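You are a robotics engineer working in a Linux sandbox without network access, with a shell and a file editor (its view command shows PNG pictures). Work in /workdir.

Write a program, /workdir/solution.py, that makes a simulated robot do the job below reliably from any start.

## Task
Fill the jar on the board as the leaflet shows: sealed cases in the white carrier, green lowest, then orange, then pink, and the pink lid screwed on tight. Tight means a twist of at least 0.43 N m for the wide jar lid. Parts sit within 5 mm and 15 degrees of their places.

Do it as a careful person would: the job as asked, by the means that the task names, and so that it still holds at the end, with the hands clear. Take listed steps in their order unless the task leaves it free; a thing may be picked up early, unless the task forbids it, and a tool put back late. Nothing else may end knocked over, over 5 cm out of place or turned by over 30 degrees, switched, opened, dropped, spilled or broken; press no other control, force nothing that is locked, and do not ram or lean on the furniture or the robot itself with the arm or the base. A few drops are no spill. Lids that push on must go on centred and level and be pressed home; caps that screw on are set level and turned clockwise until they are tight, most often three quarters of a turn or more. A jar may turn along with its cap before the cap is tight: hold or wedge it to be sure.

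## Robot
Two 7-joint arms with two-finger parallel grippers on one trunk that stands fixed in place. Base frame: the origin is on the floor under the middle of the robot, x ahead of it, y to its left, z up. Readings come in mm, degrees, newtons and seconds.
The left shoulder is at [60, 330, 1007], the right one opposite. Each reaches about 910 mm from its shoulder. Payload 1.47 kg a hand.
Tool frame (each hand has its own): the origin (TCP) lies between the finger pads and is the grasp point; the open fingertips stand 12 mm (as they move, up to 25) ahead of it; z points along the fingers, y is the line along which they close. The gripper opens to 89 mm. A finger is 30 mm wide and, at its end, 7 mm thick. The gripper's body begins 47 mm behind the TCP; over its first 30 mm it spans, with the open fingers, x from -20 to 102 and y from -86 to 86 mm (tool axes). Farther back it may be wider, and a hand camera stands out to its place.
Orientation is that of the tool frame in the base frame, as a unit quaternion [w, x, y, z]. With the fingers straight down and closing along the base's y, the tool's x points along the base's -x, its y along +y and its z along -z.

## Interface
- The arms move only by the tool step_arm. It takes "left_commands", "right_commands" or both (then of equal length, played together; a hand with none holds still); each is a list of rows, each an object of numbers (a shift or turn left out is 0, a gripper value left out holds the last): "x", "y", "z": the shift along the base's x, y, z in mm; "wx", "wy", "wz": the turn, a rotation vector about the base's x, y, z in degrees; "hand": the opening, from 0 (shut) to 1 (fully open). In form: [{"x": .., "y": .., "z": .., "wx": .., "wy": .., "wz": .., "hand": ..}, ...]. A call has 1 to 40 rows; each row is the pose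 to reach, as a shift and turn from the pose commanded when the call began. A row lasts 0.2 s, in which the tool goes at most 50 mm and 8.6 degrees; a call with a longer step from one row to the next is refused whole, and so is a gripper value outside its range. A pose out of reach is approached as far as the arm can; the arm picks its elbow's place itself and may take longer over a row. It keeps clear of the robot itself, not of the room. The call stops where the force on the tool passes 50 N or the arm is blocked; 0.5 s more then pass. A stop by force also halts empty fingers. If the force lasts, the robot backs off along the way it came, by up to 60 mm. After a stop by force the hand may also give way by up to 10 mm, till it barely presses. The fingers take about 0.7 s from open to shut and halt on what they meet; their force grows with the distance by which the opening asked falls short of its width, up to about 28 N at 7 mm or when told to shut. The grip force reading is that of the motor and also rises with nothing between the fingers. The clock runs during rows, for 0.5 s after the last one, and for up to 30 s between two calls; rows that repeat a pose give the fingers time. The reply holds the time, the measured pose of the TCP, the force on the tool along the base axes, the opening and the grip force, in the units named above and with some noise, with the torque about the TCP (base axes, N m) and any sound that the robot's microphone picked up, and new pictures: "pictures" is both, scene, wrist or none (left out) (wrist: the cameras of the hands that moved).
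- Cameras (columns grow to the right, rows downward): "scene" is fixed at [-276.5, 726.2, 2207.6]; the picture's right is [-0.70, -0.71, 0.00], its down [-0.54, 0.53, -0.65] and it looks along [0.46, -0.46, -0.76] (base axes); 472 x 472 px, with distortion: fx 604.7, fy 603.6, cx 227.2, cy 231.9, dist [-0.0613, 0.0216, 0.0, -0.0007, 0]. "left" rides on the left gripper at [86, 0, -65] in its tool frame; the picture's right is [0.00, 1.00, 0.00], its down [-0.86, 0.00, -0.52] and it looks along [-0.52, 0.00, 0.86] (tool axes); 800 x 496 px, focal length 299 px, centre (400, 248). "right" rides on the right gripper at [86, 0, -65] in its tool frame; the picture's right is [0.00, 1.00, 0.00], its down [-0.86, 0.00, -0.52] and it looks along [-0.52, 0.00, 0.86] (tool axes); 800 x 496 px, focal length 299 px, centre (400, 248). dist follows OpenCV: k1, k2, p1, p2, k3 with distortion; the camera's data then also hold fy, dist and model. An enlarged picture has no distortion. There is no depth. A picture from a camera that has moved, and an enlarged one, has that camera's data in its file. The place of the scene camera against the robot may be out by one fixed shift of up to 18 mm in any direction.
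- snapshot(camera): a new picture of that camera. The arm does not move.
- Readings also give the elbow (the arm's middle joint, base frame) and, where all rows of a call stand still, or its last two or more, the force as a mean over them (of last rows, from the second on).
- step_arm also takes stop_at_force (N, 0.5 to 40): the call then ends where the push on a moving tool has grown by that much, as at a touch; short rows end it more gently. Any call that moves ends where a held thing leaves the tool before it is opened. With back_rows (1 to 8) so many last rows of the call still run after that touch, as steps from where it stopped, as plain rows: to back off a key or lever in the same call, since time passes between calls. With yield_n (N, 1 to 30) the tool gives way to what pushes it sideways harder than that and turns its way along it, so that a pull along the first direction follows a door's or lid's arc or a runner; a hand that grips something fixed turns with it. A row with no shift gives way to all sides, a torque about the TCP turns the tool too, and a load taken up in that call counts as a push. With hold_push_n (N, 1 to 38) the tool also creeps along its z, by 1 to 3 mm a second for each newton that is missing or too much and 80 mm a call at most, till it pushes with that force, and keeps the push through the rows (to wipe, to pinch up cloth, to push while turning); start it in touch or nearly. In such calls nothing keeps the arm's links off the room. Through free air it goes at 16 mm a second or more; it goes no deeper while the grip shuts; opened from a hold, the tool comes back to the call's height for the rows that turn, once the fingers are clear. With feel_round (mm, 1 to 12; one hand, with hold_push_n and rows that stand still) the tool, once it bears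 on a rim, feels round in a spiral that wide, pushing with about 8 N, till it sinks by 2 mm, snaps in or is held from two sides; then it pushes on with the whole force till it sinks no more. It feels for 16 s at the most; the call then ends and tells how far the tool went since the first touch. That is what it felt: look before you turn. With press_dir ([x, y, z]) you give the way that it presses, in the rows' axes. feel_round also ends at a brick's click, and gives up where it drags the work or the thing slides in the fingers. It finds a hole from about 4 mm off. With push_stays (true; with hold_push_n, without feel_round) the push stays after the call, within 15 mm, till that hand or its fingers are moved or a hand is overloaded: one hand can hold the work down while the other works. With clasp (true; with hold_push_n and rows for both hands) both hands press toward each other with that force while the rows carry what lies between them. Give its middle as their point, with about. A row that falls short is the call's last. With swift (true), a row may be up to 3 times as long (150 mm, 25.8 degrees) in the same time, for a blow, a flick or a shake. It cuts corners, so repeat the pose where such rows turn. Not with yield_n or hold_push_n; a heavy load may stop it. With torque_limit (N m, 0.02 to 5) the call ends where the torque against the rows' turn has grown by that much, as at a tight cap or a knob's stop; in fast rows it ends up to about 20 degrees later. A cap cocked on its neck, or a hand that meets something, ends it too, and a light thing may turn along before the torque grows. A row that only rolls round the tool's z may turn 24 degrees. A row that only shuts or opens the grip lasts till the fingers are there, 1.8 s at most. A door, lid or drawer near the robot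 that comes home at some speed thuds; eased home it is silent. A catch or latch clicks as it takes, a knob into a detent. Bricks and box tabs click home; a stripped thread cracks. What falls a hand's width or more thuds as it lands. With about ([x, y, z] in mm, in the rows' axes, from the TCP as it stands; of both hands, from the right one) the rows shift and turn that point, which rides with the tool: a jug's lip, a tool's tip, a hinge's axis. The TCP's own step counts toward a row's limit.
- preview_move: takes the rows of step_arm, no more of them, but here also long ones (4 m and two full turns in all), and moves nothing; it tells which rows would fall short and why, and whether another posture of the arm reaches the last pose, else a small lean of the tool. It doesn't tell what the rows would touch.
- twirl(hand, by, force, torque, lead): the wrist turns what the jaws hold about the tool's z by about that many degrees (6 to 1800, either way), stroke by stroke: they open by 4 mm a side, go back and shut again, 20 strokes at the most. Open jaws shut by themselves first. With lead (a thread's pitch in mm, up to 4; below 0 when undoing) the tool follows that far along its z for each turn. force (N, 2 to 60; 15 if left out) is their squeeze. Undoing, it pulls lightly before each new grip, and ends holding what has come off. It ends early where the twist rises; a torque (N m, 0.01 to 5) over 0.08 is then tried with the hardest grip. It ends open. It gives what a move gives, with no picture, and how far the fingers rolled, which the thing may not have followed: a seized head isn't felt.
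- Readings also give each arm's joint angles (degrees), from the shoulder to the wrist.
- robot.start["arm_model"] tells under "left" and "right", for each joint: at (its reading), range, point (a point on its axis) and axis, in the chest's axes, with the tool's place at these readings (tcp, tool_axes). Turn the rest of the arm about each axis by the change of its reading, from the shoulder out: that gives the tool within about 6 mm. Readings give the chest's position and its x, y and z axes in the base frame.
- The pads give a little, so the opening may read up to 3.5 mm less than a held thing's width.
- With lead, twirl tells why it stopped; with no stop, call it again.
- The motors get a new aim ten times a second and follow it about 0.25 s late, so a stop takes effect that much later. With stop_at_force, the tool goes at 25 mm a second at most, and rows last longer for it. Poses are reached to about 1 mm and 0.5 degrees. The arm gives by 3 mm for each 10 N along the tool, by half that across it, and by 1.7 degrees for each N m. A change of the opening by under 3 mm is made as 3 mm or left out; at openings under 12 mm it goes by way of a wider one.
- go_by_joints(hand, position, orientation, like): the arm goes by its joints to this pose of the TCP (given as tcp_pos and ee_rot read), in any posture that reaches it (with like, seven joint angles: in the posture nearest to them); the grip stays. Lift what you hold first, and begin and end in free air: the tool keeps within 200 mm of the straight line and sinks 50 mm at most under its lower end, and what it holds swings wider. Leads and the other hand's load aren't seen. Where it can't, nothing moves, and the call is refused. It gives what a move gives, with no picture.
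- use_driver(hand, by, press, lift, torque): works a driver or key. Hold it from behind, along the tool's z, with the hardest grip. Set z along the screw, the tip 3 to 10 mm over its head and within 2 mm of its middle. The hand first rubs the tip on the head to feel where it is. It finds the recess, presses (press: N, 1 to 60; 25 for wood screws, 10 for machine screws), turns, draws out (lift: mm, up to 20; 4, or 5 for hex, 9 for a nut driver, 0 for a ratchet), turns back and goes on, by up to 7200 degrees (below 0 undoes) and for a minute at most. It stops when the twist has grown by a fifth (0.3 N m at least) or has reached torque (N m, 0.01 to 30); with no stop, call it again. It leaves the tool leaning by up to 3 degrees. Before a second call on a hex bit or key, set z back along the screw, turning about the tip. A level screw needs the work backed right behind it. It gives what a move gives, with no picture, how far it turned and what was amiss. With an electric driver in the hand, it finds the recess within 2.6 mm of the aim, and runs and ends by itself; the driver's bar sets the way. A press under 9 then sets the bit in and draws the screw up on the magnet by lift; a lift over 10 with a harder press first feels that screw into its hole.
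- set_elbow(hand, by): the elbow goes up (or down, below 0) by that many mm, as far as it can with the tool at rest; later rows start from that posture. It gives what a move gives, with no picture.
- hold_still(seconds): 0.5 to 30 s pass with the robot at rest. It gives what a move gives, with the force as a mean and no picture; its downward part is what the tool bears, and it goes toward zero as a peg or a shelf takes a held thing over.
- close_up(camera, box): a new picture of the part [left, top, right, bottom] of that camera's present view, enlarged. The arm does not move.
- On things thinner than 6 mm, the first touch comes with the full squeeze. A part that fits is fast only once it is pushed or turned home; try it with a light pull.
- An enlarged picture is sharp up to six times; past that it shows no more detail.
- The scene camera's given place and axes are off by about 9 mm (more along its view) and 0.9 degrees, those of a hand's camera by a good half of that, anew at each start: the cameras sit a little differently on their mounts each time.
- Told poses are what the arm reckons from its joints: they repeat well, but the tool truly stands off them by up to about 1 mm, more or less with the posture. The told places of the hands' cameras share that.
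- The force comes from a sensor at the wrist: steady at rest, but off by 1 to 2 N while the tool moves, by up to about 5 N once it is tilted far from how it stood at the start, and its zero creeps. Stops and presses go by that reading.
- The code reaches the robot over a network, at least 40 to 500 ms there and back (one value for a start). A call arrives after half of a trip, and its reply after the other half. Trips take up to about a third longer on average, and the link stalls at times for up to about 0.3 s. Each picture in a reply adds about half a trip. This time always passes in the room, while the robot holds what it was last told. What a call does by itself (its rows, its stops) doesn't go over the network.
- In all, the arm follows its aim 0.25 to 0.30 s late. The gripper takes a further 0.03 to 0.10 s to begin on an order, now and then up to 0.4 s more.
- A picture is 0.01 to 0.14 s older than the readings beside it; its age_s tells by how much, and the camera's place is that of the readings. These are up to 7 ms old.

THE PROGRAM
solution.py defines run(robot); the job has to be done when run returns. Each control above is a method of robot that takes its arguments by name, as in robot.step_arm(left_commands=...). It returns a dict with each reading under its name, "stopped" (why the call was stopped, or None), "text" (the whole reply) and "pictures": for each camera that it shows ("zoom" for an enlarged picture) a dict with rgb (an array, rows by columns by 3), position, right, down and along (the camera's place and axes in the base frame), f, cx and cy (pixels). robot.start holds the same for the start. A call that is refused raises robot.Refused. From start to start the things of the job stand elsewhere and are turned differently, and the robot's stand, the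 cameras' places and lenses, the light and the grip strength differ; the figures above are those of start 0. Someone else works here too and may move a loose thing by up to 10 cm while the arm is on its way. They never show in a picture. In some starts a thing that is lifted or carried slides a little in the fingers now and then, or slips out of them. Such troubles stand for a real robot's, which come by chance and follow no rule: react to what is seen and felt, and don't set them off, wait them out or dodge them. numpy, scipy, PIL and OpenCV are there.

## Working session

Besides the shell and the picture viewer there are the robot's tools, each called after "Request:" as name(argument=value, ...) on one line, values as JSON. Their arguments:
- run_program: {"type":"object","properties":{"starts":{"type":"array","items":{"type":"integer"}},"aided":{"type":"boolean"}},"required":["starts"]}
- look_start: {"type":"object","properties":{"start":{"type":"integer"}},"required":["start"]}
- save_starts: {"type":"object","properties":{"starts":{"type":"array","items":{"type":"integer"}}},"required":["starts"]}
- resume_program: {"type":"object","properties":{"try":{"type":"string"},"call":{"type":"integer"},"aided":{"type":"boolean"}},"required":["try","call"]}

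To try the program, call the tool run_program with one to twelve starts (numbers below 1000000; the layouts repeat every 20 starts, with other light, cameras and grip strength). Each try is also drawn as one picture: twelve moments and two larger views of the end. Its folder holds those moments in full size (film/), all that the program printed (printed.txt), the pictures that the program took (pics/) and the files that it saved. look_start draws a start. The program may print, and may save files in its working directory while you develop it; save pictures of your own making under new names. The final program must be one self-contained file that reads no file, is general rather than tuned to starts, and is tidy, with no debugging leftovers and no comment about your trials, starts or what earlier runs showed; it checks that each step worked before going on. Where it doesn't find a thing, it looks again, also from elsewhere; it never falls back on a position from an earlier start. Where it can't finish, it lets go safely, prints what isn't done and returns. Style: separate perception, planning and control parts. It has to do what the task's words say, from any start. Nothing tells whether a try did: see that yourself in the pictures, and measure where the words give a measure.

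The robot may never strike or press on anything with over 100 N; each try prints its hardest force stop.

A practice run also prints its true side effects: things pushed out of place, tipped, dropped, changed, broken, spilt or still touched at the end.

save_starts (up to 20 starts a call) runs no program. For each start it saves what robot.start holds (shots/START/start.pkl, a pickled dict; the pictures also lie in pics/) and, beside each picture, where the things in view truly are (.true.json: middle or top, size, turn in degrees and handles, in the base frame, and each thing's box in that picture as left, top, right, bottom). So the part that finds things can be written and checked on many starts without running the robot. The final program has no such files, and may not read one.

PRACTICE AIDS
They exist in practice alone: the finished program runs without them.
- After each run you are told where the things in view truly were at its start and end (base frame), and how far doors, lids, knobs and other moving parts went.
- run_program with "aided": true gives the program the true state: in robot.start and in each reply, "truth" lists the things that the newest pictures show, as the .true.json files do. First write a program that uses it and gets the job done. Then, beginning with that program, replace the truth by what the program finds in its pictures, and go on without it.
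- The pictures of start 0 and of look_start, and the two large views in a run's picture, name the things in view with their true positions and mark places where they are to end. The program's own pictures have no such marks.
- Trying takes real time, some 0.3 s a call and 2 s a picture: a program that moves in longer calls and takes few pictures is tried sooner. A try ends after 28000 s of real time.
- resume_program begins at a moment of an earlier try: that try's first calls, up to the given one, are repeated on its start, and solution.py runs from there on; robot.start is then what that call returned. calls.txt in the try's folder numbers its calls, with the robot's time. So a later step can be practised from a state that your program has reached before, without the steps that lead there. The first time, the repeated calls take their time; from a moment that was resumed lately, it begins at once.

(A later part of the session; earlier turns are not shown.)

```bash
cd /workdir; cat src/j_control.py src/k_job.py
```

```text
# =====================================================================================
# Control
# =====================================================================================


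class Trouble(Exception):
    """A step did not go as planned; the message says how."""


class Arm:
    """One arm with its gripper, its camera and what it holds."""

    ROW_KEYS = ("x", "y", "z", "wx", "wy", "wz")

    def __init__(self, robot, name):
        self.robot, self.name = robot, name
        lens = robot.start["pictures"][name]
        self.lens = lens["f"], np.array([lens["cx"], lens["cy"]]), np.array(lens["rgb"].shape[1::-1])
        self.mount, self.finger_pictures = NOMINAL_MOUNT, []
        self.board_chroma = (0.25, -0.32)
        self.held = self.grip = None  # the thing in the fingers, and the tool's pose in its frame
        self.read(robot.start)
        self.aim = self.pose  # the pose last commanded, from which rows count

    def read(self, reply):
        w, x, y, z = reply[self.name + "_ee_rot"]
        self.pose = Pose(reply[self.name + "_tcp_pos"], Rotation.from_quat([x, y, z, w]).as_matrix())
        self.joints = np.array(reply[self.name + "_joint angles"], float)
        self.opening = float(reply[self.name + "_opening"])

    def command(self, control, goal, **arguments):
        """Make one call that should end at the goal; returns its reply."""
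        try:
            reply = getattr(self.robot, control)(**arguments)
        except self.robot.Refused as refusal:
            raise Trouble(f"the {self.name} arm refused a move: {refusal}") from None
        self.read(reply)
        self.aim = goal if goal and not reply["stopped"] and self.pose.near(goal, 3, 2) else self.pose
        if self.held:
            self.held.pose = self.pose * self.grip.inverse()
            if self.opening < self.held.part.width - 6:
                lost, self.held = self.held, None
                raise Trouble(f"the {lost.name} slipped out of the fingers")
        return reply

    def arrive(self, goal):
        if not self.pose.near(goal, 5, 3):
            raise Trouble(f"the {self.name} arm was stopped short of its goal")

    def swing(self, goal, joints):
        """Go by the joints through free air."""
        x, y, z, w = Rotation.from_matrix(goal.R).as_quat().tolist()
        self.command("go_by_joints", goal, hand=self.name, position=goal.p.tolist(), orientation=[w, x, y, z],
                     like=joints.tolist())
        self.arrive(goal)

    def rows(self, poses, stride):
        rows, here = [], self.aim
        for pose in poses:
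            step = here.step_to(pose)
            count = int(max(np.linalg.norm(step[:3]) / stride, np.linalg.norm(step[3:]) / 6.0)) + 1
            rows += [dict(zip(self.ROW_KEYS, self.aim.step_to(at).tolist())) for at in here.way_to(pose, count)]
            here = pose
        return {self.name + "_commands": rows}

    def glide(self, *poses):
        """Go straight from pose to pose."""
        self.command("step_arm", poses[-1], **self.rows(poses, 28.0))
        self.arrive(poses[-1])

    def feel(self, goal, force):
        """Go slowly toward a goal till something pushes back; returns how far short of it that was."""
        self.command("step_arm", goal, stop_at_force=force, **self.rows([goal], 5.0))
        return float(np.linalg.norm(self.pose.p - goal.p))

    def set_opening(self, opening):
        if abs(opening - self.opening) > 2:
            self.command("step_arm", self.aim, **{self.name + "_commands": [{"hand": opening / FULL_OPENING}]})

    def seize(self, thing, grip):
        self.set_opening(max(thing.part.width - 11, 0))
        if abs(self.opening - thing.part.width) > 3:
            raise Trouble(f"the fingers did not close on the {thing.name}")
        self.held, self.grip = thing, grip

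    def release(self, opening):
        thing, self.held = self.held, None
        self.set_opening(opening)
        return thing

    def view(self, picture):
        told = Pose(picture["position"], Rotation.from_matrix(np.c_[picture["right"], picture["down"],
                                                                     picture["along"]]).as_matrix())
        self.pose = told * NOMINAL_MOUNT.inverse()
        screens = [(solid, self.pose) for solid in finger_solids(self.opening)]
        return View(picture, self.pose * self.mount, screens, self.board_chroma)

    def look(self):
        """The camera's whole view. With the fingers wide open, it also tells where the camera sits."""
        picture = self.robot.snapshot(camera=self.name)["pictures"][self.name]
        if self.opening > FULL_OPENING - 1.5 and len(self.finger_pictures) < 3:
            fit = measure_mount(self.finger_pictures + [picture])
            if fit.support > 0.6:
                self.mount = fit.pose
                self.finger_pictures.append(picture)
        return self.view(picture)

    def look_at(self, point, radius):
        """An enlarged view of a ball about a point."""
        focal, centre, size = self.lens
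        q = (self.pose * self.mount).local(point)
        half = size / size[1] * np.clip(radius * focal * np.linalg.norm(q) / q[2] ** 2, size[1] / 12, size[1] / 2)
        middle = np.clip(centre + focal * q[:2] / q[2], half, size - half)
        reply = self.robot.close_up(camera=self.name, box=np.r_[middle - half, middle + half].tolist())
        return self.view(reply["pictures"]["zoom"])
# =====================================================================================
# The job
# =====================================================================================

# Places for the left hand, mirrored for the right: to look for the board, and to wait.
FIRST_LOOKOUTS = [(330, 170, 1100), (450, 170, 1130), (400, 280, 1080)]
PARKING = (280, 390, 1280)
# Places over the board to look from: arm, x and y in the board's frame, turn of the hand against the arm.
LOOKOUTS = [("left", (-50, 130), 25), ("right", (-50, -130), 25), ("right", (-90, -250), 90),
            ("left", (-90, 250), 90), ("left", (-20, 60), 160), ("right", (-60, -60), 160)]
TRIES = 6


class Job:
    def __init__(self, robot):
        start = robot.start
        chest = Pose(start["chest position"], np.transpose(start["chest axes"]))
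        self.chains = {name: Chain(start["arm_model"][name], chest) for name in SIDES}
        self.arms = {name: Arm(robot, name) for name in SIDES}
        self.arm = self.arms["right"]  # the one at work; the other is parked
        self.scene = self.planner = None

    # ---- Getting about ---------------------------------------------------------------

    def travel(self, arm, goal):
        points = hand_wires(round(arm.opening))
        if arm.held:
            points = np.r_[points, arm.grip.local(arm.held.part.wires)]
        route = goal and self.planner.route(arm.name, arm.joints, goal, points)
        if not route:
            raise Trouble(f"the {arm.name} arm has no free way")
        for pose, joints in route:
            arm.swing(pose, joints)

    def downward(self, arm, place, swivel, pitch=0.0):
        """The tool pointing down at a place, swivelled outward from the line of its arm."""
        yaw = bearing(place - self.chains[arm.name].shoulder) + SIDES[arm.name] * swivel
        return Pose(place, turn([0, 0, yaw]) @ DOWN @ turn([0, pitch, 0]))

    def park(self, arm):
        goal = self.downward(arm, np.multiply(PARKING, [1, SIDES[arm.name], 1]), 60)
        if not arm.aim.near(goal, 10, 10):
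            self.travel(arm, goal)

    def use(self, name):
        for arm in self.arms.values():
            if arm.name != name:
                self.park(arm)
        self.arm = self.arms[name]
        return self.arm

    def arm_order(self):
        return sorted(SIDES, key=lambda name: name != self.arm.name)

    def rise(self):
        """Go straight up to the height of travel."""
        arm, height = self.arm, self.scene.board.p[2] + HOVER
        if arm.aim.p[2] < height - 5:
            clear = arm.aim.backed(STAND_OFF)
            top = clear.at_height(max(height, clear.p[2]))
            arm.glide(clear, self.chains[arm.name].leaned_in(top, top.p, 14) or top)

    # ---- Looking ---------------------------------------------------------------------

    def find_board(self):
        for place in FIRST_LOOKOUTS:
            for arm in sorted(self.arms.values(), key=lambda arm: abs(arm.pose.p[1])):
                goal = self.downward(arm, np.multiply(place, [1, SIDES[arm.name], 1]), 30)
                arm.swing(goal, self.chains[arm.name].solve(goal))
                arm.set_opening(FULL_OPENING)
            fit = find_board([arm.look() for arm in self.arms.values()])
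            if fit.support > 0.25:
                self.scene = Scene(fit.pose)
                self.planner = Planner(self.scene, self.chains)
                return
        raise Trouble("the board with the jar was not found")

    def look_out(self, name, place, swivel):
        arm = self.use(name)
        goal = self.downward(arm, self.scene.board.apply([*place, 250]), swivel, 12)
        self.travel(arm, self.chains[name].leaned_in(goal, goal.p, 24))
        arm.set_opening(FULL_OPENING)
        view = arm.look()
        view.board_chroma = arm.board_chroma = board_chroma(view, self.scene.board)
        return view

    def survey(self):
        """Find the jar closely, from two sides, and all that lies about."""
        wide, close = [], []
        for lookout in LOOKOUTS[:2]:
            wide.append(self.look_out(*lookout))
            close.append(self.arm.look_at(self.scene.board.apply(45 * UP), 95))
        fit = fit_jar(close, fit_jar(wide, self.scene.board, (5, 5, 5, 0, 0, 1)).pose)
        if fit.support < 0.25:
            raise Trouble("the jar was not seen clearly")
        self.scene.board = fit.pose
        for view in wide:
            self.scene.update(view)

    def search(self, kind):
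        """The loose things of a kind; where none is known, they are looked for from place after place."""
        for lookout in LOOKOUTS:
            if not self.scene.lying(kind):
                self.scene.update(self.look_out(*lookout))
                self.scene.margin = 150.0
        if not self.scene.lying(kind):
            raise Trouble(f"no {Thing(kind, None).name} was found")
        return sorted(self.scene.lying(kind), key=lambda thing: np.linalg.norm(thing.pose.p - self.arm.pose.p))

    def gauge_grip(self, view):
        """See how the thing sits in the fingers."""
        arm = self.arm
        fit = MODELS[arm.held.kind].fit([view.within(arm.pose)], arm.grip.inverse(), (3, 0.7, 3, 2, 6, 2),
                                        (4, 2.5, 1.8, 1.2, 0.8))
        if fit.support < SURE:
            raise Trouble(f"the {arm.held.name} is not seen where it should be in the fingers")
        arm.grip, arm.held.pose = fit.pose.inverse(), arm.pose * fit.pose

    def gauge_jar(self, view):
        fit = fit_jar([view], self.scene.board, (3, 3, 1, 0, 0, 1))
        if fit.support < 0.25:
            raise Trouble("the jar is not seen where it was")
        self.scene.board = fit.pose

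    def gauge_carrier(self, view):
        carrier = self.scene.carrier
        view = view.behind(pair for case in self.scene.packed.values() for pair in case.solids)
        fit = CARRIER_MODEL.fit([view], carrier.pose, (2.5, 2.5, 0.7, 0, 0, 4))
        if fit.support < 0.3:
            raise Trouble("the carrier is not seen where it was")
        carrier.pose = fit.pose

    # ---- Taking and leaving ----------------------------------------------------------

    def approach(self, kind, plan):
        """Hover over a thing of this kind that was just seen to be there; returns the move planned for it."""
        things, confirmed = self.search(kind), False
        for _ in range(4):
            move = plan(things)
            if move is None:
                for thing in things:
                    self.scene.forget(thing)
                raise Trouble(f"no way was found to take the {things[0].name}")
            thing, arm = move.thing, self.use(move.arm)
            hover = self.planner.hover(arm.name, thing.part, move.grip, thing.pose)
            if not arm.aim.near(hover, 30, 25):
                self.travel(arm, hover)
            arm.set_opening(thing.part.opening)
            if confirmed:
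                return move, hover
            self.scene.forget(thing)
            self.scene.update(arm.look(), within=260)
            confirmed = any(np.linalg.norm(seen.pose.p - thing.pose.p) < 30 for seen in self.scene.lying(kind))
            things = self.search(kind)[:1]
        raise Trouble(f"the {things[0].name} is not seen in the same place twice")

    def take(self, kind, plan):
        """Pick up a thing of this kind; returns the move planned for it."""
        move, hover = self.approach(kind, plan)
        arm, thing, way = self.arm, move.thing, [hover]
        try:
            for _ in range(3):
                arm.glide(*way, (thing.pose * move.grip).backed(STAND_OFF))
                fit = MODELS[kind].fit([arm.look_at(thing.middle, thing.part.radius + 8)], thing.pose, (3, 3, 3, 6, 6, 5))
                if fit.support < SURE:
                    raise Trouble(f"the {thing.name} is no longer where it was seen")
                believed, thing.pose, way = thing.pose, fit.pose.levelled() if fit.pose.tilt < 3.5 else fit.pose, []
                if not self.planner.has_room(thing, thing.pose * move.grip, 0.5):
                    raise Trouble(f"the {thing.name} lies otherwise than it seemed")
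                if thing.pose.near(believed, 3.5, 6):
                    break
            tool = thing.pose * move.grip
            arm.glide(tool.backed(STAND_OFF - 12))
            if arm.feel(tool, 6) > 2.5:
                raise Trouble(f"the fingers met something on their way to the {thing.name}")
            arm.seize(thing, move.grip)
        finally:
            self.scene.forget(thing)
        arm.glide(tool.backed(STAND_OFF), hover)
        return move

    def bring(self, goal):
        """Carry the held thing till it hovers over a pose."""
        hover = self.planner.hover(self.arm.name, self.arm.held.part, self.arm.grip, goal)
        self.travel(self.arm, hover)
        return hover

    def lay_down(self, rest):
        """Leave the held thing on the board, where it will rest in this pose."""
        arm = self.arm
        hover, tool = self.bring(rest), rest * arm.grip
        arm.glide(tool.backed(STAND_OFF), tool.shifted(10 * UP))
        arm.feel(tool.shifted(-1.5 * UP), 3)
        self.scene.loose.insert(0, arm.release(arm.held.part.opening))
        arm.glide(arm.aim.backed(STAND_OFF), hover)

    def recover(self):
        """After trouble, end with an empty hand clear of everything."""
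        arm = self.arm
        if not arm.held and arm.opening < CASE_WIDTH + 2:
            arm.set_opening(min(arm.opening + 5, CASE_WIDTH + 4.5))
        self.rise()
        if arm.held:
            rest = next(self.planner.rests(arm.name, arm.held, arm.grip, [np.eye(3)], 12), None)
            if rest is None:
                raise Trouble(f"there is no room to put the {arm.held.name} down")
            self.lay_down(rest)

    # ---- The steps -------------------------------------------------------------------

    def place_carrier(self):
        seats = [CARRIER_SEAT * Pose.level([0, 0, 0], angle) for angle in BAY_ANGLES]
        move = self.take("carrier", lambda things: self.planner.knob_move(
            things[0], [self.scene.board * seat for seat in seats], self.arm_order()))
        arm, seat = self.arm, self.scene.board.inverse() * move.goal
        hover = self.bring(move.goal)
        view = arm.look_at(self.scene.board.apply(90 * UP), 100)
        self.gauge_grip(view)
        self.gauge_jar(view.behind(arm.held.solids))
        tool = self.scene.board * seat * arm.grip
        arm.glide(self.planner.over_mouth(arm.name, CARRIER, arm.grip, self.scene.board * seat))
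        if arm.feel(tool.shifted(-1.5 * UP), 4) > 6:
            raise Trouble("the carrier did not go down into the jar")
        self.scene.carrier = arm.release(CARRIER.opening)
        self.scene.carrier.pose = self.scene.board * seat
        arm.glide(hover.at_height(self.scene.board.p[2] + HOVER))
        self.gauge_carrier(arm.look_at(self.scene.carrier.middle, 72))
        if not self.scene.carrier.pose.near(self.scene.board * seat, 4.5, 10):
            raise Trouble("the carrier does not stand as it should")

    def pack_case(self, layer):
        colour, scene, planner = LAYERS[layer], self.scene, self.planner
        for _ in range(4):
            move = self.take(colour, lambda cases: planner.case_move(cases, layer, self.arm_order()))
            if move.bay is not None:
                break
            self.lay_down(move.goal)
        else:
            raise Trouble(f"the {colour} case could not be laid so that it can be packed")
        arm = self.arm
        hover = self.bring(move.goal)
        view = arm.look_at(scene.carrier.pose.apply(55 * UP), 66)
        self.gauge_grip(view)
        if not planner.suits_bay(arm.grip):
            raise Trouble(f"the {colour} case has shifted in the fingers")
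        self.gauge_carrier(view.behind(arm.held.solids))
        seat = scene.seat(layer, move.bay)
        tool = planner.in_bay(arm.grip, seat)
        mouth = planner.over_mouth(arm.name, CASE, arm.grip, seat)
        arm.glide(mouth)
        if arm.feel(tool, 4) > 5:
            raise Trouble(f"the {colour} case did not go down its bay")
        case = arm.release(CASE_WIDTH + 4.5)
        arm.glide(mouth, hover)
        view = arm.look_at(scene.carrier.middle, 66)
        others = scene.carrier.solids + [pair for other in scene.packed.values() for pair in other.solids
                                         if other.kind == colour]
        fit = MODELS[colour].fit([view.behind(others)], seat, (2, 2, 2, 4, 4, 4))
        case.pose, scene.packed[layer, move.bay] = fit.pose, case
        if fit.support < 0.3 or not fit.pose.near(seat, 4.5, 12):
            print(f"a {colour} case does not seem to sit in its place")

    def close_jar(self):
        scene = self.scene
        move = self.take("lid", lambda things: self.planner.knob_move(
            things[0], [scene.board * Pose.level((JAR_HEIGHT - 10) * UP, yaw) for yaw in range(0, 360, 30)],
            self.arm_order()))
        arm, seat = self.arm, scene.board.inverse() * move.goal
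        hover = self.bring(move.goal)
        view = arm.look_at(scene.board.apply(90 * UP), 100)
        self.gauge_grip(view)
        self.gauge_jar(view.behind(arm.held.solids))
        tool = scene.board * seat * arm.grip
        arm.glide(self.planner.over_mouth(arm.name, LID, arm.grip, scene.board * seat))
        arm.feel(tool.shifted(-8 * UP), 5)

    def persist(self, step, *arguments):
        for tries_left in reversed(range(TRIES)):
            try:
                return step(*arguments)
            except Trouble as trouble:
                if not tries_left:
                    raise
                print(f"Trying again: {trouble}.")
                self.recover()

    def run(self):
        self.find_board()
        self.persist(self.survey)
        self.persist(self.place_carrier)
        for layer, colour in enumerate(LAYERS):
            while self.scene.missing(colour):
                self.persist(self.pack_case, layer)
        self.persist(self.close_jar)


def run(robot):
    job = Job(robot)
    try:
        job.run()
    except Trouble as trouble:
        print(f"Not done: {trouble}.")
```

```bash
cd /workdir; cat src/g_scene.py src/h_reach.py src/i_plan.py
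```

```text
# =====================================================================================
# Perception: what lies where
# =====================================================================================

SURE = 0.4  # the support from which a fit is believed
UPRIGHT_TURNS = CASE_TURNS[CASE_TURNS[:, 2, 2] > 0.5]


@dataclass(eq=False)
class Thing:
    kind: str  # "carrier", "lid" or the colour of a case
    pose: Pose

    @property
    def name(self):
        return self.kind + " case" * (self.kind in LAYERS)

    @property
    def part(self):
        return PARTS[self.kind]

    @property
    def middle(self):
        return self.pose.apply(self.part.middle * UP)

    @property
    def solids(self):
        return [(solid, self.pose) for solid in self.part.solids]


class Scene:
    """The board, the things that lie about and those that are in the jar."""

    def __init__(self, board):
        self.board = board
        self.loose = []
        self.carrier = None  # once it is in the jar
        self.packed = {}     # (layer, bay) -> case
        self.margin = 35.0   # how far off the board things are looked for

    def missing(self, kind):
        """How many things of a kind have yet to go into the jar or onto it."""
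        if kind in LAYERS:
            return len(BAY_ANGLES) - sum(case.kind == kind for case in self.packed.values())
        return int(kind == "lid" or self.carrier is None)

    def lying(self, kind):
        return [thing for thing in self.loose if thing.kind == kind]

    def forget(self, thing):
        self.loose = [other for other in self.loose if other is not thing]

    def seat(self, layer, bay):
        return self.carrier.pose * case_seat(layer, bay)

    def off_board(self, points):
        """How far points lie outside the board's edges, seen from above."""
        local = self.board.local(points)[..., :2]
        return np.maximum([BOARD_X[0], BOARD_Y[0]] - local, local - [BOARD_X[1], BOARD_Y[1]]).max(-1)

    def rested(self, thing, eye):
        """The pose slid along the line of sight till the thing lies on the board or the table."""
        pose = thing.pose.levelled() if thing.pose.tilt < (5 if thing.kind == "lid" else 12) else thing.pose
        ray = (pose.p - eye) / (pose.p - eye)[2]
        for _ in range(2):
            points = pose.apply(thing.part.solids[0].corners)
            on_board = self.off_board(points) < (-6 if pose.tilt > 1 else -0.3 * thing.part.radius)
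            pose = pose.shifted(ray * (self.board.p[2] - BOARD_THICKNESS * ~on_board - points[:, 2]).max())
        return pose

    def spot(self, view, kind, within):
        """Fits of the loose things of a kind that a wide picture shows no farther off than `within`."""
        z, eye = self.board.p[2], view.camera.p

        def wanted(point):
            point = np.asarray(point)
            ring = point + 0.5 * PARTS[kind].radius * heading(np.arange(0, 360, 45.0))
            return (self.off_board(point) < self.margin and np.linalg.norm((point - eye)[:2]) < within
                    and not JAR_BODY.hides(self.board.local([point]), self.board.local(eye), 0)[0]
                    and not hidden(view, ring).any())

        if kind == "carrier":
            xs, ys = (np.arange(low - self.margin, high + self.margin, 3.0) + origin
                      for (low, high), origin in zip((BOARD_X, BOARD_Y), self.board.p))
            return [find_carrier([view], z, xs, ys, wanted)]
        if kind == "lid":
            return [find_lid(view, z, wanted)]
        close = view.scale(view.on_level(view.size / 2, z)) > 1.05
        return find_cases(view, kind, z + CASE_HEIGHT / 2, wanted, CASE_TURNS if close else UPRIGHT_TURNS)

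    def update(self, view, within=np.inf):
        """Take in a wide picture: what it shows replaces what was known of the same things."""
        for kind in filter(self.missing, PARTS):
            fits = sorted(self.spot(view, kind, within), key=lambda fit: -fit.support)
            seen = [Thing(kind, fit.pose) for fit in fits if fit.support > SURE]
            for thing in seen:
                thing.pose = self.rested(thing, view.camera.p)
            unseen = [old for old in self.lying(kind)
                      if all(np.linalg.norm(old.pose.p - new.pose.p) > old.part.radius for new in seen)]
            self.loose = [thing for thing in self.loose if thing.kind != kind] + (seen + unseen)[:self.missing(kind)]
# =====================================================================================
# Planning: what an arm can reach
# =====================================================================================


class Chain:
    """The kinematics of one arm, with its elbow kept up."""

    SEED = np.array([30.0, 0, 0, 110, 0, 60, 0])
    SPARE = np.array([6.0, 6, 6, 6, 6, 6, 12])  # kept from the joints' limits

    def __init__(self, model, chest):
        self.at = np.array(model["at"], float)
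        self.range = np.array(model["range"], float)
        self.points = chest.apply(model["point"])
        self.axes = unit(model["axis"]) @ chest.R.T
        self.tool = chest * Pose(model["tcp"], Rotation.from_matrix(np.transpose(model["tool_axes"])).as_matrix())
        self.shoulder = self.points[1]
        self.stretch = np.linalg.norm(np.diff(self.points[[1, 3, 5]], axis=0), axis=1).sum() - 12
        self.wrist = self.tool.local(self.points[5])

    def forward(self, joints):
        """The tool's pose, and a point on each joint's axis and that axis."""
        frame, points, axes = Pose(), [], []
        for point, axis, R in zip(self.points, self.axes, turn(self.axes * (joints - self.at)[:, None])):
            points.append(frame.apply(point))
            axes.append(frame.R @ axis)
            frame = frame * Pose(point - R @ point, R)
        return frame * self.tool, np.array(points), np.array(axes)

    def solve(self, pose):
        """Joint angles that reach a pose with something to spare, or None."""
        shoulder = pose.local(self.shoulder)
        nearest = np.hypot(np.hypot(*shoulder[:2]) - np.hypot(*self.wrist[:2]), shoulder[2] - self.wrist[2])
        if nearest > self.stretch:
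            return None
        joints = self.SEED.copy()
        for _ in range(30):
            tool, points, axes = self.forward(joints)
            step = tool.step_to(pose)
            error = np.r_[step[:3] / 300, np.radians(step[3:]), -np.radians(joints[2])]
            if np.abs(error).max() < 3e-4:
                joints[6] = wrap(joints[6])
                inside = np.all((joints > self.range[:, 0] + self.SPARE) & (joints < self.range[:, 1] - self.SPARE))
                return joints if inside and np.linalg.norm(points[5] - self.shoulder) < self.stretch else None
            jacobian = np.vstack([np.cross(axes, tool.p - points).T / 300, axes.T, np.eye(7)[2]])
            change = np.linalg.solve(jacobian.T @ jacobian + 1e-4 * np.eye(7), jacobian.T @ error)
            joints += np.degrees(change) * min(1.0, 0.4 / np.abs(change[:6]).max())
        return None

    def leaned_in(self, pose, pivot, most):
        """The pose, leaned about a pivot toward the shoulder no more than is needed to reach it, or None."""
        axis = unit(np.cross(UP, self.shoulder - pivot))
        for lean in np.arange(0, most + 1, 2.0):
            R = turn(lean * axis)
            leaned = Pose(pivot + R @ (pose.p - pivot), R @ pose.R)
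            if self.solve(leaned) is not None:
                return leaned
        return None
# =====================================================================================
# Planning: grips and moves
# =====================================================================================

SIDES = {"left": 1, "right": -1}
STAND_OFF = 30.0      # from where the fingers go straight at a thing
HOVER = 165.0         # height of the TCP over the board in travel
RELEASE = 76.0        # lowest height of the TCP over a bay: below it the fingers' links meet the jar's rim
GRIP_INSET = 4.0      # the fingers hold a case this far behind its middle, to pass the carrier's pins

# The fittings of the workplace, in the board's frame: leaflet stand, stock jar, tray and wall.
KEEP_OUT = [Solid(np.r_[grid((85, 300), (-550, -122), [-11]), grid((182, 300), (-550, -122), [257])]),
            spindle([(46, -11), (46, 122)], 16, (168, -58, 0)),
            box((88, 215), (268, 445), (-11, 7)),
            box((-600, 600), (-900, -540), (-11, 900))]


def grip_at(part, tip, camera_side, pitch=0.0):
    """The tool in a part's frame: fingertips at `tip`, pitched about the line along which they close."""
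    R = turn([0, 0, camera_side + 180]) @ DOWN @ turn([0, pitch, 0])
    return Pose(tip, R).backed(fingertip(part.width))


def slant(tool):
    """The angle between the fingers and straight down."""
    return 180.0 - tool.tilt


# Grips with which a case can go into a bay, best first, and those that only serve to lay it better.
BAY_GRIPS = [grip_at(CASE, [-GRIP_INSET, 0, CASE_HEIGHT / 2 - depth], side, pitch)
             for pitch in (0, 5, -5) for side in (0, 180) for depth in (10, 7)]
CASE_GRIPS = [grip_at(CASE, [0, 0, 0], side, pitch).backed(back)
              for back in (1, 4, 7) for side in range(0, 360, 90) for pitch in range(-180, 180, 15)]
CASE_SIDEWAYS = [turn(90 * heading(side)) for side in range(0, 360, 90)]
KNOB_GRIPS = {kind: [grip_at(PARTS[kind], height * UP, side) for side in range(0, 360, 15)]
              for kind, height in (("carrier", CARRIER_HEIGHT - 17), ("lid", LID_SKIRT + 7))}


@dataclass
class Move:
    """An arm takes a thing with a grip and brings it to a pose."""
    arm: str
    thing: Thing
    grip: Pose
    goal: Pose
    bay: int = None


@functools.lru_cache(maxsize=None)
def hand_wires(opening):
    return np.concatenate([solid.wires() for solid in finger_solids(opening)] + [solid.wires(10) for solid in HAND_BODY])


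class Planner:
    def __init__(self, scene, chains):
        self.scene, self.chains = scene, chains
        self.columns = [(spindle([(65, -400), (65, 60)], 12), Pose(chain.shoulder)) for chain in chains.values()]

    def clear(self, tools, points, margin, but=None):
        """Whether points that ride with the tool keep clear of everything in all these poses."""
        obstacles = [(solid, self.scene.board) for solid in [TABLE, BOARD_SLAB, JAR_BODY] + CHOCKS + KEEP_OUT]
        obstacles += self.columns + [pair for thing in self.scene.loose if thing is not but for pair in thing.solids]
        cloud = np.concatenate([tool.apply(points) for tool in tools])
        return not any(solid.touches(where.local(cloud), margin) for solid, where in obstacles)

    def hover(self, arm, part, grip, pose, most_lean=14):
        """The upright tool over a part's pose, high enough to carry the part over the jar, or None."""
        tool, hang = pose * grip, grip.local(part.wires)[:, 2].max()
        upright = Pose(tool.backed(-fingertip(part.width)).p, Pose(R=tool.R @ DOWN).levelled().R @ DOWN)
        upright = upright.at_height(self.scene.board.p[2] + max(HOVER, JAR_HEIGHT + 18 + hang))
        return self.chains[arm].leaned_in(upright, upright.backed(-hang).p, most_lean)

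    def reaches(self, arm, tool, hover):
        """Whether the arm reaches both poses without unwinding its wrist between them."""
        if hover is None:
            return False
        low, high = self.chains[arm].solve(tool), self.chains[arm].solve(hover)
        return low is not None and abs(low[6] - high[6]) < 90

    def has_room(self, thing, tool, margin):
        """Whether the open fingers can go straight at a thing till the tool has this pose."""
        return self.clear(tool.backed(STAND_OFF).way_to(tool, 3), hand_wires(thing.part.opening), margin, but=thing)

    def can_take(self, arm, thing, grip, pose, margin=2.5):
        """Whether the arm can take the thing from this pose with this grip, or leave it there."""
        tool = pose * grip
        if slant(tool) > 62 or not self.has_room(thing, tool, margin):
            return False
        hover = self.hover(arm, thing.part, grip, pose)
        points = np.r_[hand_wires(thing.part.opening), grip.local(thing.part.wires)]
        return (self.reaches(arm, tool, hover)
                and self.clear([hover] + hover.way_to(tool.backed(STAND_OFF), 5), points, margin, but=thing))

    def over_mouth(self, arm, part, grip, seat):
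        """The tool when the part is just above the jar's rim, straight over its seat."""
        bottom = self.scene.board.p[2] + JAR_HEIGHT + 5
        above = seat.at_height(bottom - part.wires[:, 2].min())
        return self.chains[arm].leaned_in(above * grip, above.at_height(bottom).p, 6) or above * grip

    def in_bay(self, grip, seat):
        """The tool when it lets a case go: at its seat, or as near as the jar's mouth allows."""
        tool = seat.shifted(0.7 * UP) * grip
        return tool.at_height(max(tool.p[2], self.scene.board.p[2] + RELEASE))

    def can_fill(self, arm, grip, seat):
        return self.reaches(arm, self.in_bay(grip, seat), self.hover(arm, CASE, grip, seat, 10))

    def suits_bay(self, grip):
        """Whether a case that is held like this can go in without the fingers meeting the carrier."""
        tip = grip.backed(-fingertip(CASE_WIDTH)).p
        return slant(grip) < 8 and abs(tip[0] + GRIP_INSET + 0.5) < 3 and tip[2] < CASE_HEIGHT / 2 - 3.5

    def packing(self, cases, poses, bays, arms, layer):
        """A move that takes one of the cases from its pose straight into one of the bays, or None."""
        fills = functools.lru_cache(None)(lambda arm, grip, bay: self.can_fill(arm, grip, self.scene.seat(layer, bay)))
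        for grips, margin in ((BAY_GRIPS[:4], 5.0), (BAY_GRIPS, 2.5)):
            for arm, grip, (case, pose) in itertools.product(arms, grips, zip(cases, poses)):
                open_bays = [bay for bay in bays if fills(arm, grip, bay)]
                if open_bays and self.can_take(arm, case, grip, pose, margin):
                    return Move(arm, case, grip, self.scene.seat(layer, open_bays[0]), open_bays[0])
        return None

    def free_spots(self, thing):
        """Places on the board with room round them for the thing, those in front of the jar first."""
        room = thing.part.radius + 12
        spots = grid(np.arange(BOARD_X[0] + room, BOARD_X[1] - room, 20), span(BOARD_Y[1] - room - 10, 20), [0])
        disc = grid(span(room, 6), span(room, 6), [6])
        disc = disc[np.linalg.norm(disc[:, :2], axis=1) <= room]
        for spot in sorted(spots, key=lambda spot: np.linalg.norm(spot - [-140, 0, 0])):
            place = self.scene.board.apply(spot)
            if np.linalg.norm(spot) > JAR_RADIUS + 65 and self.clear([Pose(place)], disc, 3, but=thing):
                yield place

    def rests(self, arm, thing, grip, turns, spots=4):
        """Poses on free spots of the board in which the arm can leave the thing, turned by one of the turns."""
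        for place in itertools.islice(self.free_spots(thing), spots):
            for R, yaw in itertools.product(turns, range(0, 360, 30)):
                pose = Pose(place, turn([0, 0, yaw]) @ R)
                pose = pose.shifted(-(thing.part.solids[0].corners @ R.T)[:, 2].min() * UP)
                if self.can_take(arm, thing, grip, pose):
                    yield pose

    def relaying(self, case, pose, bays, arms, layer):
        """A move that lays a case so that it can be packed, or on its side if it lies on its top, or None."""
        upturned = pose.tilt > 125
        turns = CASE_SIDEWAYS if upturned else [np.eye(3)]
        worst = {grip: max(slant(pose * grip), min(slant(Pose(R=R) * grip) for R in turns)) for grip in CASE_GRIPS}
        for grip, arm in itertools.product(sorted(CASE_GRIPS, key=lambda grip: round(worst[grip] / 10)), arms):
            if worst[grip] < 62 and self.can_take(arm, case, grip, pose):
                onward = self.relaying if upturned else lambda *args: self.packing([args[0]], [args[1]], *args[2:])
                for rest in self.rests(arm, case, grip, turns):
                    if onward(case, rest, bays, arms, layer):
                        return Move(arm, case, grip, rest)
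        return None

    def case_move(self, cases, layer, arms):
        bays = [bay for bay in range(len(BAY_ANGLES)) if (layer, bay) not in self.scene.packed]
        move = self.packing(cases, [case.pose for case in cases], bays, arms, layer)
        for case in cases:
            move = move or self.relaying(case, case.pose, bays, arms, layer)
        return move

    def knob_move(self, thing, goals, arms):
        """A move that brings the carrier or the lid by its knob to one of the goals, or None."""
        for most_lean, arm in itertools.product((0, 6), arms):
            homeward = unit((self.chains[arm].shoulder - thing.pose.p) * [1, 1, 0])
            for grip in sorted(KNOB_GRIPS[thing.kind], key=lambda grip: -(thing.pose * grip).R[:, 0] @ homeward):
                if self.can_take(arm, thing, grip, thing.pose, 4.0):
                    for goal in sorted(goals, key=lambda goal: abs(wrap(goal.yaw - thing.pose.yaw))):
                        if self.reaches(arm, goal * grip, self.hover(arm, thing.part, grip, goal, most_lean)):
                            return Move(arm, thing, grip, goal)
        return None

    def route(self, arm, joints, goal, points):
        """Poses with their joint angles by which the arm gets to a goal through free air, or None."""
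        chain = self.chains[arm]
        start, end = chain.forward(joints)[0], chain.solve(goal)
        if end is None:
            return None

        def free(a, b):
            return self.clear([chain.forward(a + (b - a) * t)[0] for t in np.linspace(0, 1, 25)[1:-1]], points, 5.0)

        if free(joints, end):
            return [(goal, end)]
        for back, rise in ((60, 40), (120, 100), (200, 200)):
            middle = chain.solve(goal.shifted((start.p - goal.p) / 2 + [-back, 0, rise]))
            if middle is not None:
                for roll in ((joints[6] + end[6]) / 2, joints[6], end[6]):
                    via = np.r_[middle[:6], roll]
                    if free(joints, via) and free(via, end):
                        return [(chain.forward(via)[0], via), (goal, end)]
        return None
```

```bash
cd /workdir; cat src/c_core.py src/d_calib.py src/e_models.py
```

```text
# =====================================================================================
# Perception: pictures and the fitting of outlines
# =====================================================================================


class View:
    """A picture and the pose of the camera that took it (x right, y down, z ahead)."""

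    def __init__(self, picture, camera, screens=(), board_chroma=(0.25, -0.32)):
        self.camera = camera
        self.screens = list(screens)  # (solid, pose) of what is in the way
        self.board_chroma = np.array(board_chroma)
        self.f = float(picture["f"])
        self.centre = np.array([picture["cx"], picture["cy"]], float) - 0.5
        self.rgb = np.asarray(picture["rgb"], np.float32)
        self.size = np.array(self.rgb.shape[1::-1])
        self.smooth = cv2.GaussianBlur(self.rgb, (0, 0), 0.8) + np.float32(0.04 * np.percentile(self.rgb[::4, ::4], 90) + 1)
        self.log = np.log(self.smooth)

    def within(self, frame):
        """The same view, with all places counted in another frame."""
        view, back = copy.copy(self), frame.inverse()
        view.camera = back * self.camera
        view.screens = [(solid, back * where) for solid, where in self.screens]
        return view

    def behind(self, screens):
        """The same view, with more things that may be in the way."""
        view = copy.copy(self)
        view.screens = self.screens + list(screens)
        return view

    def project(self, points):
        q = self.camera.local(points)
        return self.centre + self.f * q[..., :2] / np.maximum(q[..., 2:], 1e-3)

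    def rays(self, pixels):
        q = (np.asarray(pixels, float) - self.centre) / self.f
        return np.concatenate([q, np.ones_like(q[..., :1])], axis=-1) @ self.camera.R.T

    def on_level(self, pixels, z):
        """Where the rays through these pixels meet the height z."""
        rays = self.rays(pixels)
        return self.camera.p + rays * (z - self.camera.p[2]) / np.minimum(rays[..., 2:], -1e-3)

    def scale(self, point):
        """Pixels per mm at a point."""
        return self.f / max(self.camera.local(point)[2], 1.0)

    def shows(self, pixels, margin=2):
        return np.all((pixels >= margin) & (pixels <= self.size - 1 - margin), axis=-1)


def sample(image, pixels):
    """Bilinear samples of an image at an array of pixel places (..., 2)."""
    pixels = np.asarray(pixels, np.float32)
    flat = pixels.reshape(-1, 2)
    padded = np.zeros((-(-len(flat) // 512) * 512, 2), np.float32)
    padded[:len(flat)] = flat
    values = cv2.remap(image, padded.reshape(-1, 512, 2), None, cv2.INTER_LINEAR,
                       borderMode=cv2.BORDER_REPLICATE)
    return values.reshape(len(padded), -1)[:len(flat)].reshape(pixels.shape[:-1] + image.shape[2:])


@dataclass
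class Outline:
    """Points on the edges of a thing, in its own frame."""
    points: np.ndarray
    tangents: np.ndarray
    outward: np.ndarray   # any direction that leads from the thing across the edge
    contrast: np.ndarray  # expected change of log colour on the way out; zero if unknown

    def __getitem__(self, keep):
        return Outline(self.points[keep], self.tangents[keep], self.outward[keep], self.contrast[keep])

    def __add__(self, other):
        return Outline(*(np.concatenate([a, b]) for a, b in zip(vars(self).values(), vars(other).values())))

    def __len__(self):
        return len(self.points)


GAMMA = 2.2  # a lens blurs light, not pixel values
BRIGHTER = np.ones(3) / np.sqrt(3)
ANY = np.zeros(3)


def line(start, end, count, outward, contrast=ANY):
    points = np.linspace(np.array(start, float), np.array(end, float), count)
    same = np.ones((count, 1))
    return Outline(points, same * unit(points[-1] - points[0]), same * outward, same * contrast)


def circle(radius, z, count, contrast=ANY):
    angles = np.arange(count) * 360.0 / count
    return Outline(radius * heading(angles) + z * UP, heading(angles + 90), heading(angles),
                   np.ones((count, 1)) * contrast)


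def joined(outlines):
    outlines = list(outlines)
    return sum(outlines[1:], outlines[0])


def project_outline(view, pose, outline):
    """Pixel places of an outline and its outward normals in the picture."""
    pixels = view.project(pose.apply(outline.points))
    along = unit(view.project(pose.apply(outline.points + 0.05 * outline.tangents)) - pixels)
    normals = np.stack([along[:, 1], -along[:, 0]], axis=1)
    out = view.project(pose.apply(outline.points + 0.05 * outline.outward)) - pixels
    return pixels, normals * np.where((normals * out).sum(1) < 0, -1, 1)[:, None]


def find_edges(view, pixels, normals, contrast, reach, width):
    """For each point the offset (px) along its normal to the best edge, and that edge's strength."""
    spacing = max(0.5, reach / 16)
    offsets = span(reach + 6 * spacing, spacing)
    sideways = np.linspace(-width, width, 5)[:, None, None, None] * (normals[:, ::-1] * [1, -1])[:, None]
    places = pixels[:, None] + offsets[:, None] * normals[:, None] + sideways
    profiles = sample(view.smooth, places).mean(0) ** GAMMA
    slopes = ndimage.gaussian_filter1d(profiles, 1.4, axis=1, order=1, mode="nearest") * 3.5 / GAMMA
    slopes = (slopes / ndimage.gaussian_filter1d(profiles, 6.0 / spacing, axis=1, mode="nearest"))[:, 5:-5]
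    offsets = offsets[5:-5]
    known = contrast.any(1)[:, None]
    strength = np.where(known, (slopes * contrast[:, None]).sum(2), np.linalg.norm(slopes, axis=2))
    peaks = (strength[:, 1:-1] >= strength[:, :-2]) & (strength[:, 1:-1] >= strength[:, 2:])
    nearness = np.exp(-0.8 * (offsets[1:-1] / reach) ** 2)
    best = np.argmax(np.where(peaks, strength[:, 1:-1] * nearness, -1), axis=1) + 1
    rows = np.arange(len(best))
    before, at, after = (strength[rows, best + k] for k in (-1, 0, 1))
    vertex = np.clip(0.5 * (after - before) / (2 * at - before - after + 1e-9), -0.5, 0.5)
    return offsets[best] + vertex * spacing, np.where(peaks[rows, best - 1], np.maximum(at, 0), 0)


@dataclass
class Fit:
    pose: Pose
    support: float  # share of the outline that lies on an edge of the picture


def fit_outline(views, outline_of, pose, freedom, reaches, faint=0.08, tolerance=0.4):
    """Move a pose till the thing's outline lies on the edges of the pictures.

    outline_of(view, pose) gives the outline that a view should show. `freedom` holds the spread
    allowed for the shift and the turn about the first pose, `reaches` how far (mm) edges are sought
    in each round, and `faint` the strength below which an edge counts less.
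    """
    first, support = pose, 0.0
    stiffness = np.r_[1 / np.maximum(np.array(freedom, float), 1e-3), 1 / 0.15] ** 2
    for reach in reaches:
        rows, misses, weights = [], [], []
        for view in views:
            outline = outline_of(view, pose)
            pixels, normals = project_outline(view, pose, outline)
            seen = view.shows(pixels, 3)
            if not seen.any():
                continue
            outline, pixels, normals = outline[seen], pixels[seen], normals[seen]
            scale = view.scale(pose.apply(outline.points.mean(0)))
            offsets, strength = find_edges(view, pixels, normals, outline.contrast,
                                           max(reach * scale, 1.5), max(0.6 * scale, 1.0))
            columns = [((view.project(pose.stepped(step).apply(outline.points)) - pixels) * normals).sum(1)
                       for step in 0.01 * np.eye(6)]
            # The last column lets the whole outline swell a little, as blur makes it do.
            rows.append(np.c_[np.array(columns).T / (0.01 * scale), np.ones(len(pixels))])
            misses.append(offsets / scale)
            weights.append(strength ** 2 / (strength ** 2 + faint ** 2))
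        if not rows:
            return Fit(pose, 0.0)
        rows, misses, weights = map(np.concatenate, (rows, misses, weights))
        strayed, step = np.r_[first.step_to(pose), 0], np.zeros(7)
        for width in (reach, reach / 2, reach / 3, reach / 4, reach / 4):
            width = max(width, tolerance / 2)
            w = weights / (1 + ((misses - rows @ step) / width) ** 2) ** 2 / (2 * width) ** 2
            step = np.linalg.solve(rows.T @ (rows * w[:, None]) + np.diag(stiffness),
                                   rows.T @ (w * misses) - stiffness * strayed)
        pose = pose.stepped(step)
        support = float(np.mean(weights * np.exp(-0.5 * ((misses - rows @ step) / tolerance) ** 2)))
    return Fit(pose, support)
# =====================================================================================
# Perception: where a hand's camera truly sits
# =====================================================================================

NOMINAL_MOUNT = Pose([86.3, 0.0, -64.8], turn([0, -31.15, 0]) @ turn([0, 0, 90]))

# Edges of a fully open finger as its camera sees them, in the tool frame: ends, points, way out.
FINGER_EDGES = (
    ((8.0, 44.7, 11.3), (-11.0, 44.7, 11.3), 12, (0, -1, 0.3)),
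    ((-15.0, 44.53, 6.0), (-15.0, 44.52, -22.0), 16, (-0.3, -1, 0)),
    ((15.15, 51.85, 9.0), (15.15, 51.88, 1.6), 8, (0.3, 1, 0)),
    ((7.65, 58.4, -1.0), (7.65, 58.49, -17.5), 12, (0.3, 1, 0)),
    ((14.45, 48.0, 11.12), (14.45, 50.8, 11.12), 4, (1, 0, 1)),
)


def measure_mount(pictures):
    """The camera's pose in the tool frame, from the outline of the open fingers in its pictures."""
    views = [View(picture, NOMINAL_MOUNT) for picture in pictures]
    outline = joined(line(np.multiply(a, mirror), np.multiply(b, mirror), count, np.multiply(out, mirror), BRIGHTER)
                     for mirror in ((1, 1, 1), (1, -1, 1)) for a, b, count, out in FINGER_EDGES)
    normals = project_outline(views[0], Pose(), outline)[1]
    shift = np.zeros(3)
    for across, along, step, gap in ((12, 20, 1.33, 4), (2, 3, 0.5, 2)):
        shifts = shift + grid(span(across, step), span(across, step), span(along, 1.5 * step)) @ NOMINAL_MOUNT.R.T
        pixels = views[0].project(outline.points + shifts[:, None])
        score = 0
        for view in views:
            grey = cv2.GaussianBlur(view.log.mean(2), (0, 0), 1.0)
            rise = sample(grey, pixels + gap * normals) - sample(grey, pixels - gap * normals)
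            score = score + np.clip(rise, -0.7, 0.7).mean(1)
        shift = shifts[np.argmax(score)]
    fit = fit_outline(views, lambda view, pose: outline, Pose(shift), [5, 5, 5, 1.2, 1.2, 1.2],
                      [1.5, 1.0, 0.7, 0.5], faint=0.15, tolerance=0.2)
    return Fit(fit.pose.inverse() * NOMINAL_MOUNT, fit.support)
# =====================================================================================
# Perception: how the parts look
# =====================================================================================

# Colour as (log red/green, log blue/green), less that of the board in the same light.
CHROMA = {"green": (-1.1, -0.3), "orange": (0.52, -0.72), "pink": (0.68, 0.6),
          "lid": (0.12, 0.35), "white": (-0.17, 0.27)}
TO_CHROMA = np.array([[1.0, -1.0, 0.0], [0.0, -1.0, 1.0]])


def away_from(colour):
    """The change of log colour at the edge of a thing of this colour, whatever the shade."""
    return -unit(np.array(CHROMA[colour]) @ TO_CHROMA)


def silhouette(solid, view, pose, spacing, contrast):
    pixels = view.project(pose.apply(solid.corners))
    ring = cv2.convexHull(pixels.astype(np.float32), returnPoints=False)[:, 0]
    ring = np.r_[ring, ring[:1]]
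    run = np.r_[0, np.cumsum(np.linalg.norm(np.diff(pixels[ring], axis=0), axis=1))]
    middle = solid.corners.mean(0)
    count = int(np.clip(run[-1] / (spacing * view.scale(pose.apply(middle))), 4, 200))
    at = (np.arange(count) + 0.5) * run[-1] / count
    k = np.clip(np.searchsorted(run, at) - 1, 0, len(ring) - 2)
    a, b = solid.corners[ring[k]], solid.corners[ring[k + 1]]
    points = a + (b - a) * ((at - run[k]) / (run[k + 1] - run[k] + 1e-9))[:, None]
    return Outline(points, unit(b - a), unit(points - middle), np.ones((count, 1)) * contrast)


def polygon(corners, count, contrast=ANY):
    """The sides of a flat polygon, short of its corners."""
    corners = np.asarray(corners, float)
    return joined(line(a + 0.15 * (b - a), b - 0.15 * (b - a), count, unit((a + b) / 2 - corners.mean(0)), contrast)
                  for a, b in zip(corners, np.roll(corners, 1, axis=0)))


@dataclass
class Model:
    """The look of a part: (solid, spacing, contrast) bodies and (outline, facing) marks on them."""
    bodies: list
    marks: list = field(default_factory=list)
    faint: float = 0.04

    def fit(self, views, pose, freedom, reaches=(2.5, 1.8, 1.2, 0.8)):
        blur = 1.0 / views[0].scale(pose.p)
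        return fit_outline(views, self.outline, pose, freedom, reaches, self.faint, max(0.4, 0.65 * blur))

    def outline(self, view, pose):
        """The edges that the view should show."""
        eye = pose.local(view.camera.p)
        pieces = [silhouette(solid, view, pose, spacing, contrast) for solid, spacing, contrast in self.bodies]
        pieces += [mark[(unit(eye - mark.points) * facing).sum(1) > 0.25] for mark, facing in self.marks]
        outline = joined(pieces)
        if len(self.bodies) > 1:
            for solid, _, _ in self.bodies:
                outline = outline[~solid.hides(outline.points, eye, -0.3)]
        for solid, where in view.screens:
            points = where.local(pose.apply(outline.points))
            outline = outline[~solid.hides(points, where.local(view.camera.p), 1.0)]
        return outline


SEAL_TOP = np.array([[5.9, -5.1, 9.1], [15.5, -5.1, 9.1], [15.5, 5.1, 9.1], [5.9, 5.1, 9.1]])
SEAL_SIDE = np.array([[17.2, -5.1, -5.8], [17.2, -5.1, 6.7], [17.2, 5.1, 6.7], [17.2, 5.1, -5.8]])


def case_model(colour):
    off_seal = unit(-away_from(colour) - 0.6 * BRIGHTER)
    return Model([(CASE_BODY, 2.0, away_from(colour))],
                 [(polygon(SEAL_TOP, 5, off_seal), UP), (polygon(SEAL_SIDE, 3, off_seal), heading(0))], faint=0.06)


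OFF_WHITE = unit(away_from("white") - 0.35 * BRIGHTER)
CARRIER_MODEL = Model(
    [(CARRIER_DISC, 5.0, OFF_WHITE), (CARRIER_POST, 4.0, ANY), (CARRIER_KNOB, 2.0, ANY)]
    + [(pin, 4.0, OFF_WHITE) for pin in CARRIER_PINS],
    [(polygon(CARRIER_POST.corners[3:], 5), UP)], faint=0.025)
LID_MODEL = Model([(LID_CAP, 4.0, away_from("lid"))])
MODELS = {"carrier": CARRIER_MODEL, "lid": LID_MODEL, **{colour: case_model(colour) for colour in LAYERS}}

BOARD_EDGES = polygon([[BOARD_X[i], BOARD_Y[j], 0] for i, j in ((0, 0), (1, 0), (1, 1), (0, 1))], 24,
                      unit([0.4, 0.4, -0.8]))
JAR_MODEL = Model([(JAR_FOOT, 5.0, away_from("white"))] + [(chock, 3.0, BRIGHTER) for chock in CHOCKS])


def jar_outline(view, pose):
    """Foot, chocks and those stretches of the rim that the thread does not cross."""
    eye = unit(pose.local(view.camera.p)[:2])
    outer = circle(JAR_MOUTH + 2, JAR_HEIGHT, 90, away_from("white"))
    inner = circle(JAR_MOUTH, JAR_HEIGHT, 90, -away_from("white"))
    rim = outer[outer.outward[:, :2] @ eye < -0.1] + inner[inner.outward[:, :2] @ eye > 0.7]
    return Model(JAR_MODEL.bodies, [(rim, UP)]).outline(view, pose)
```

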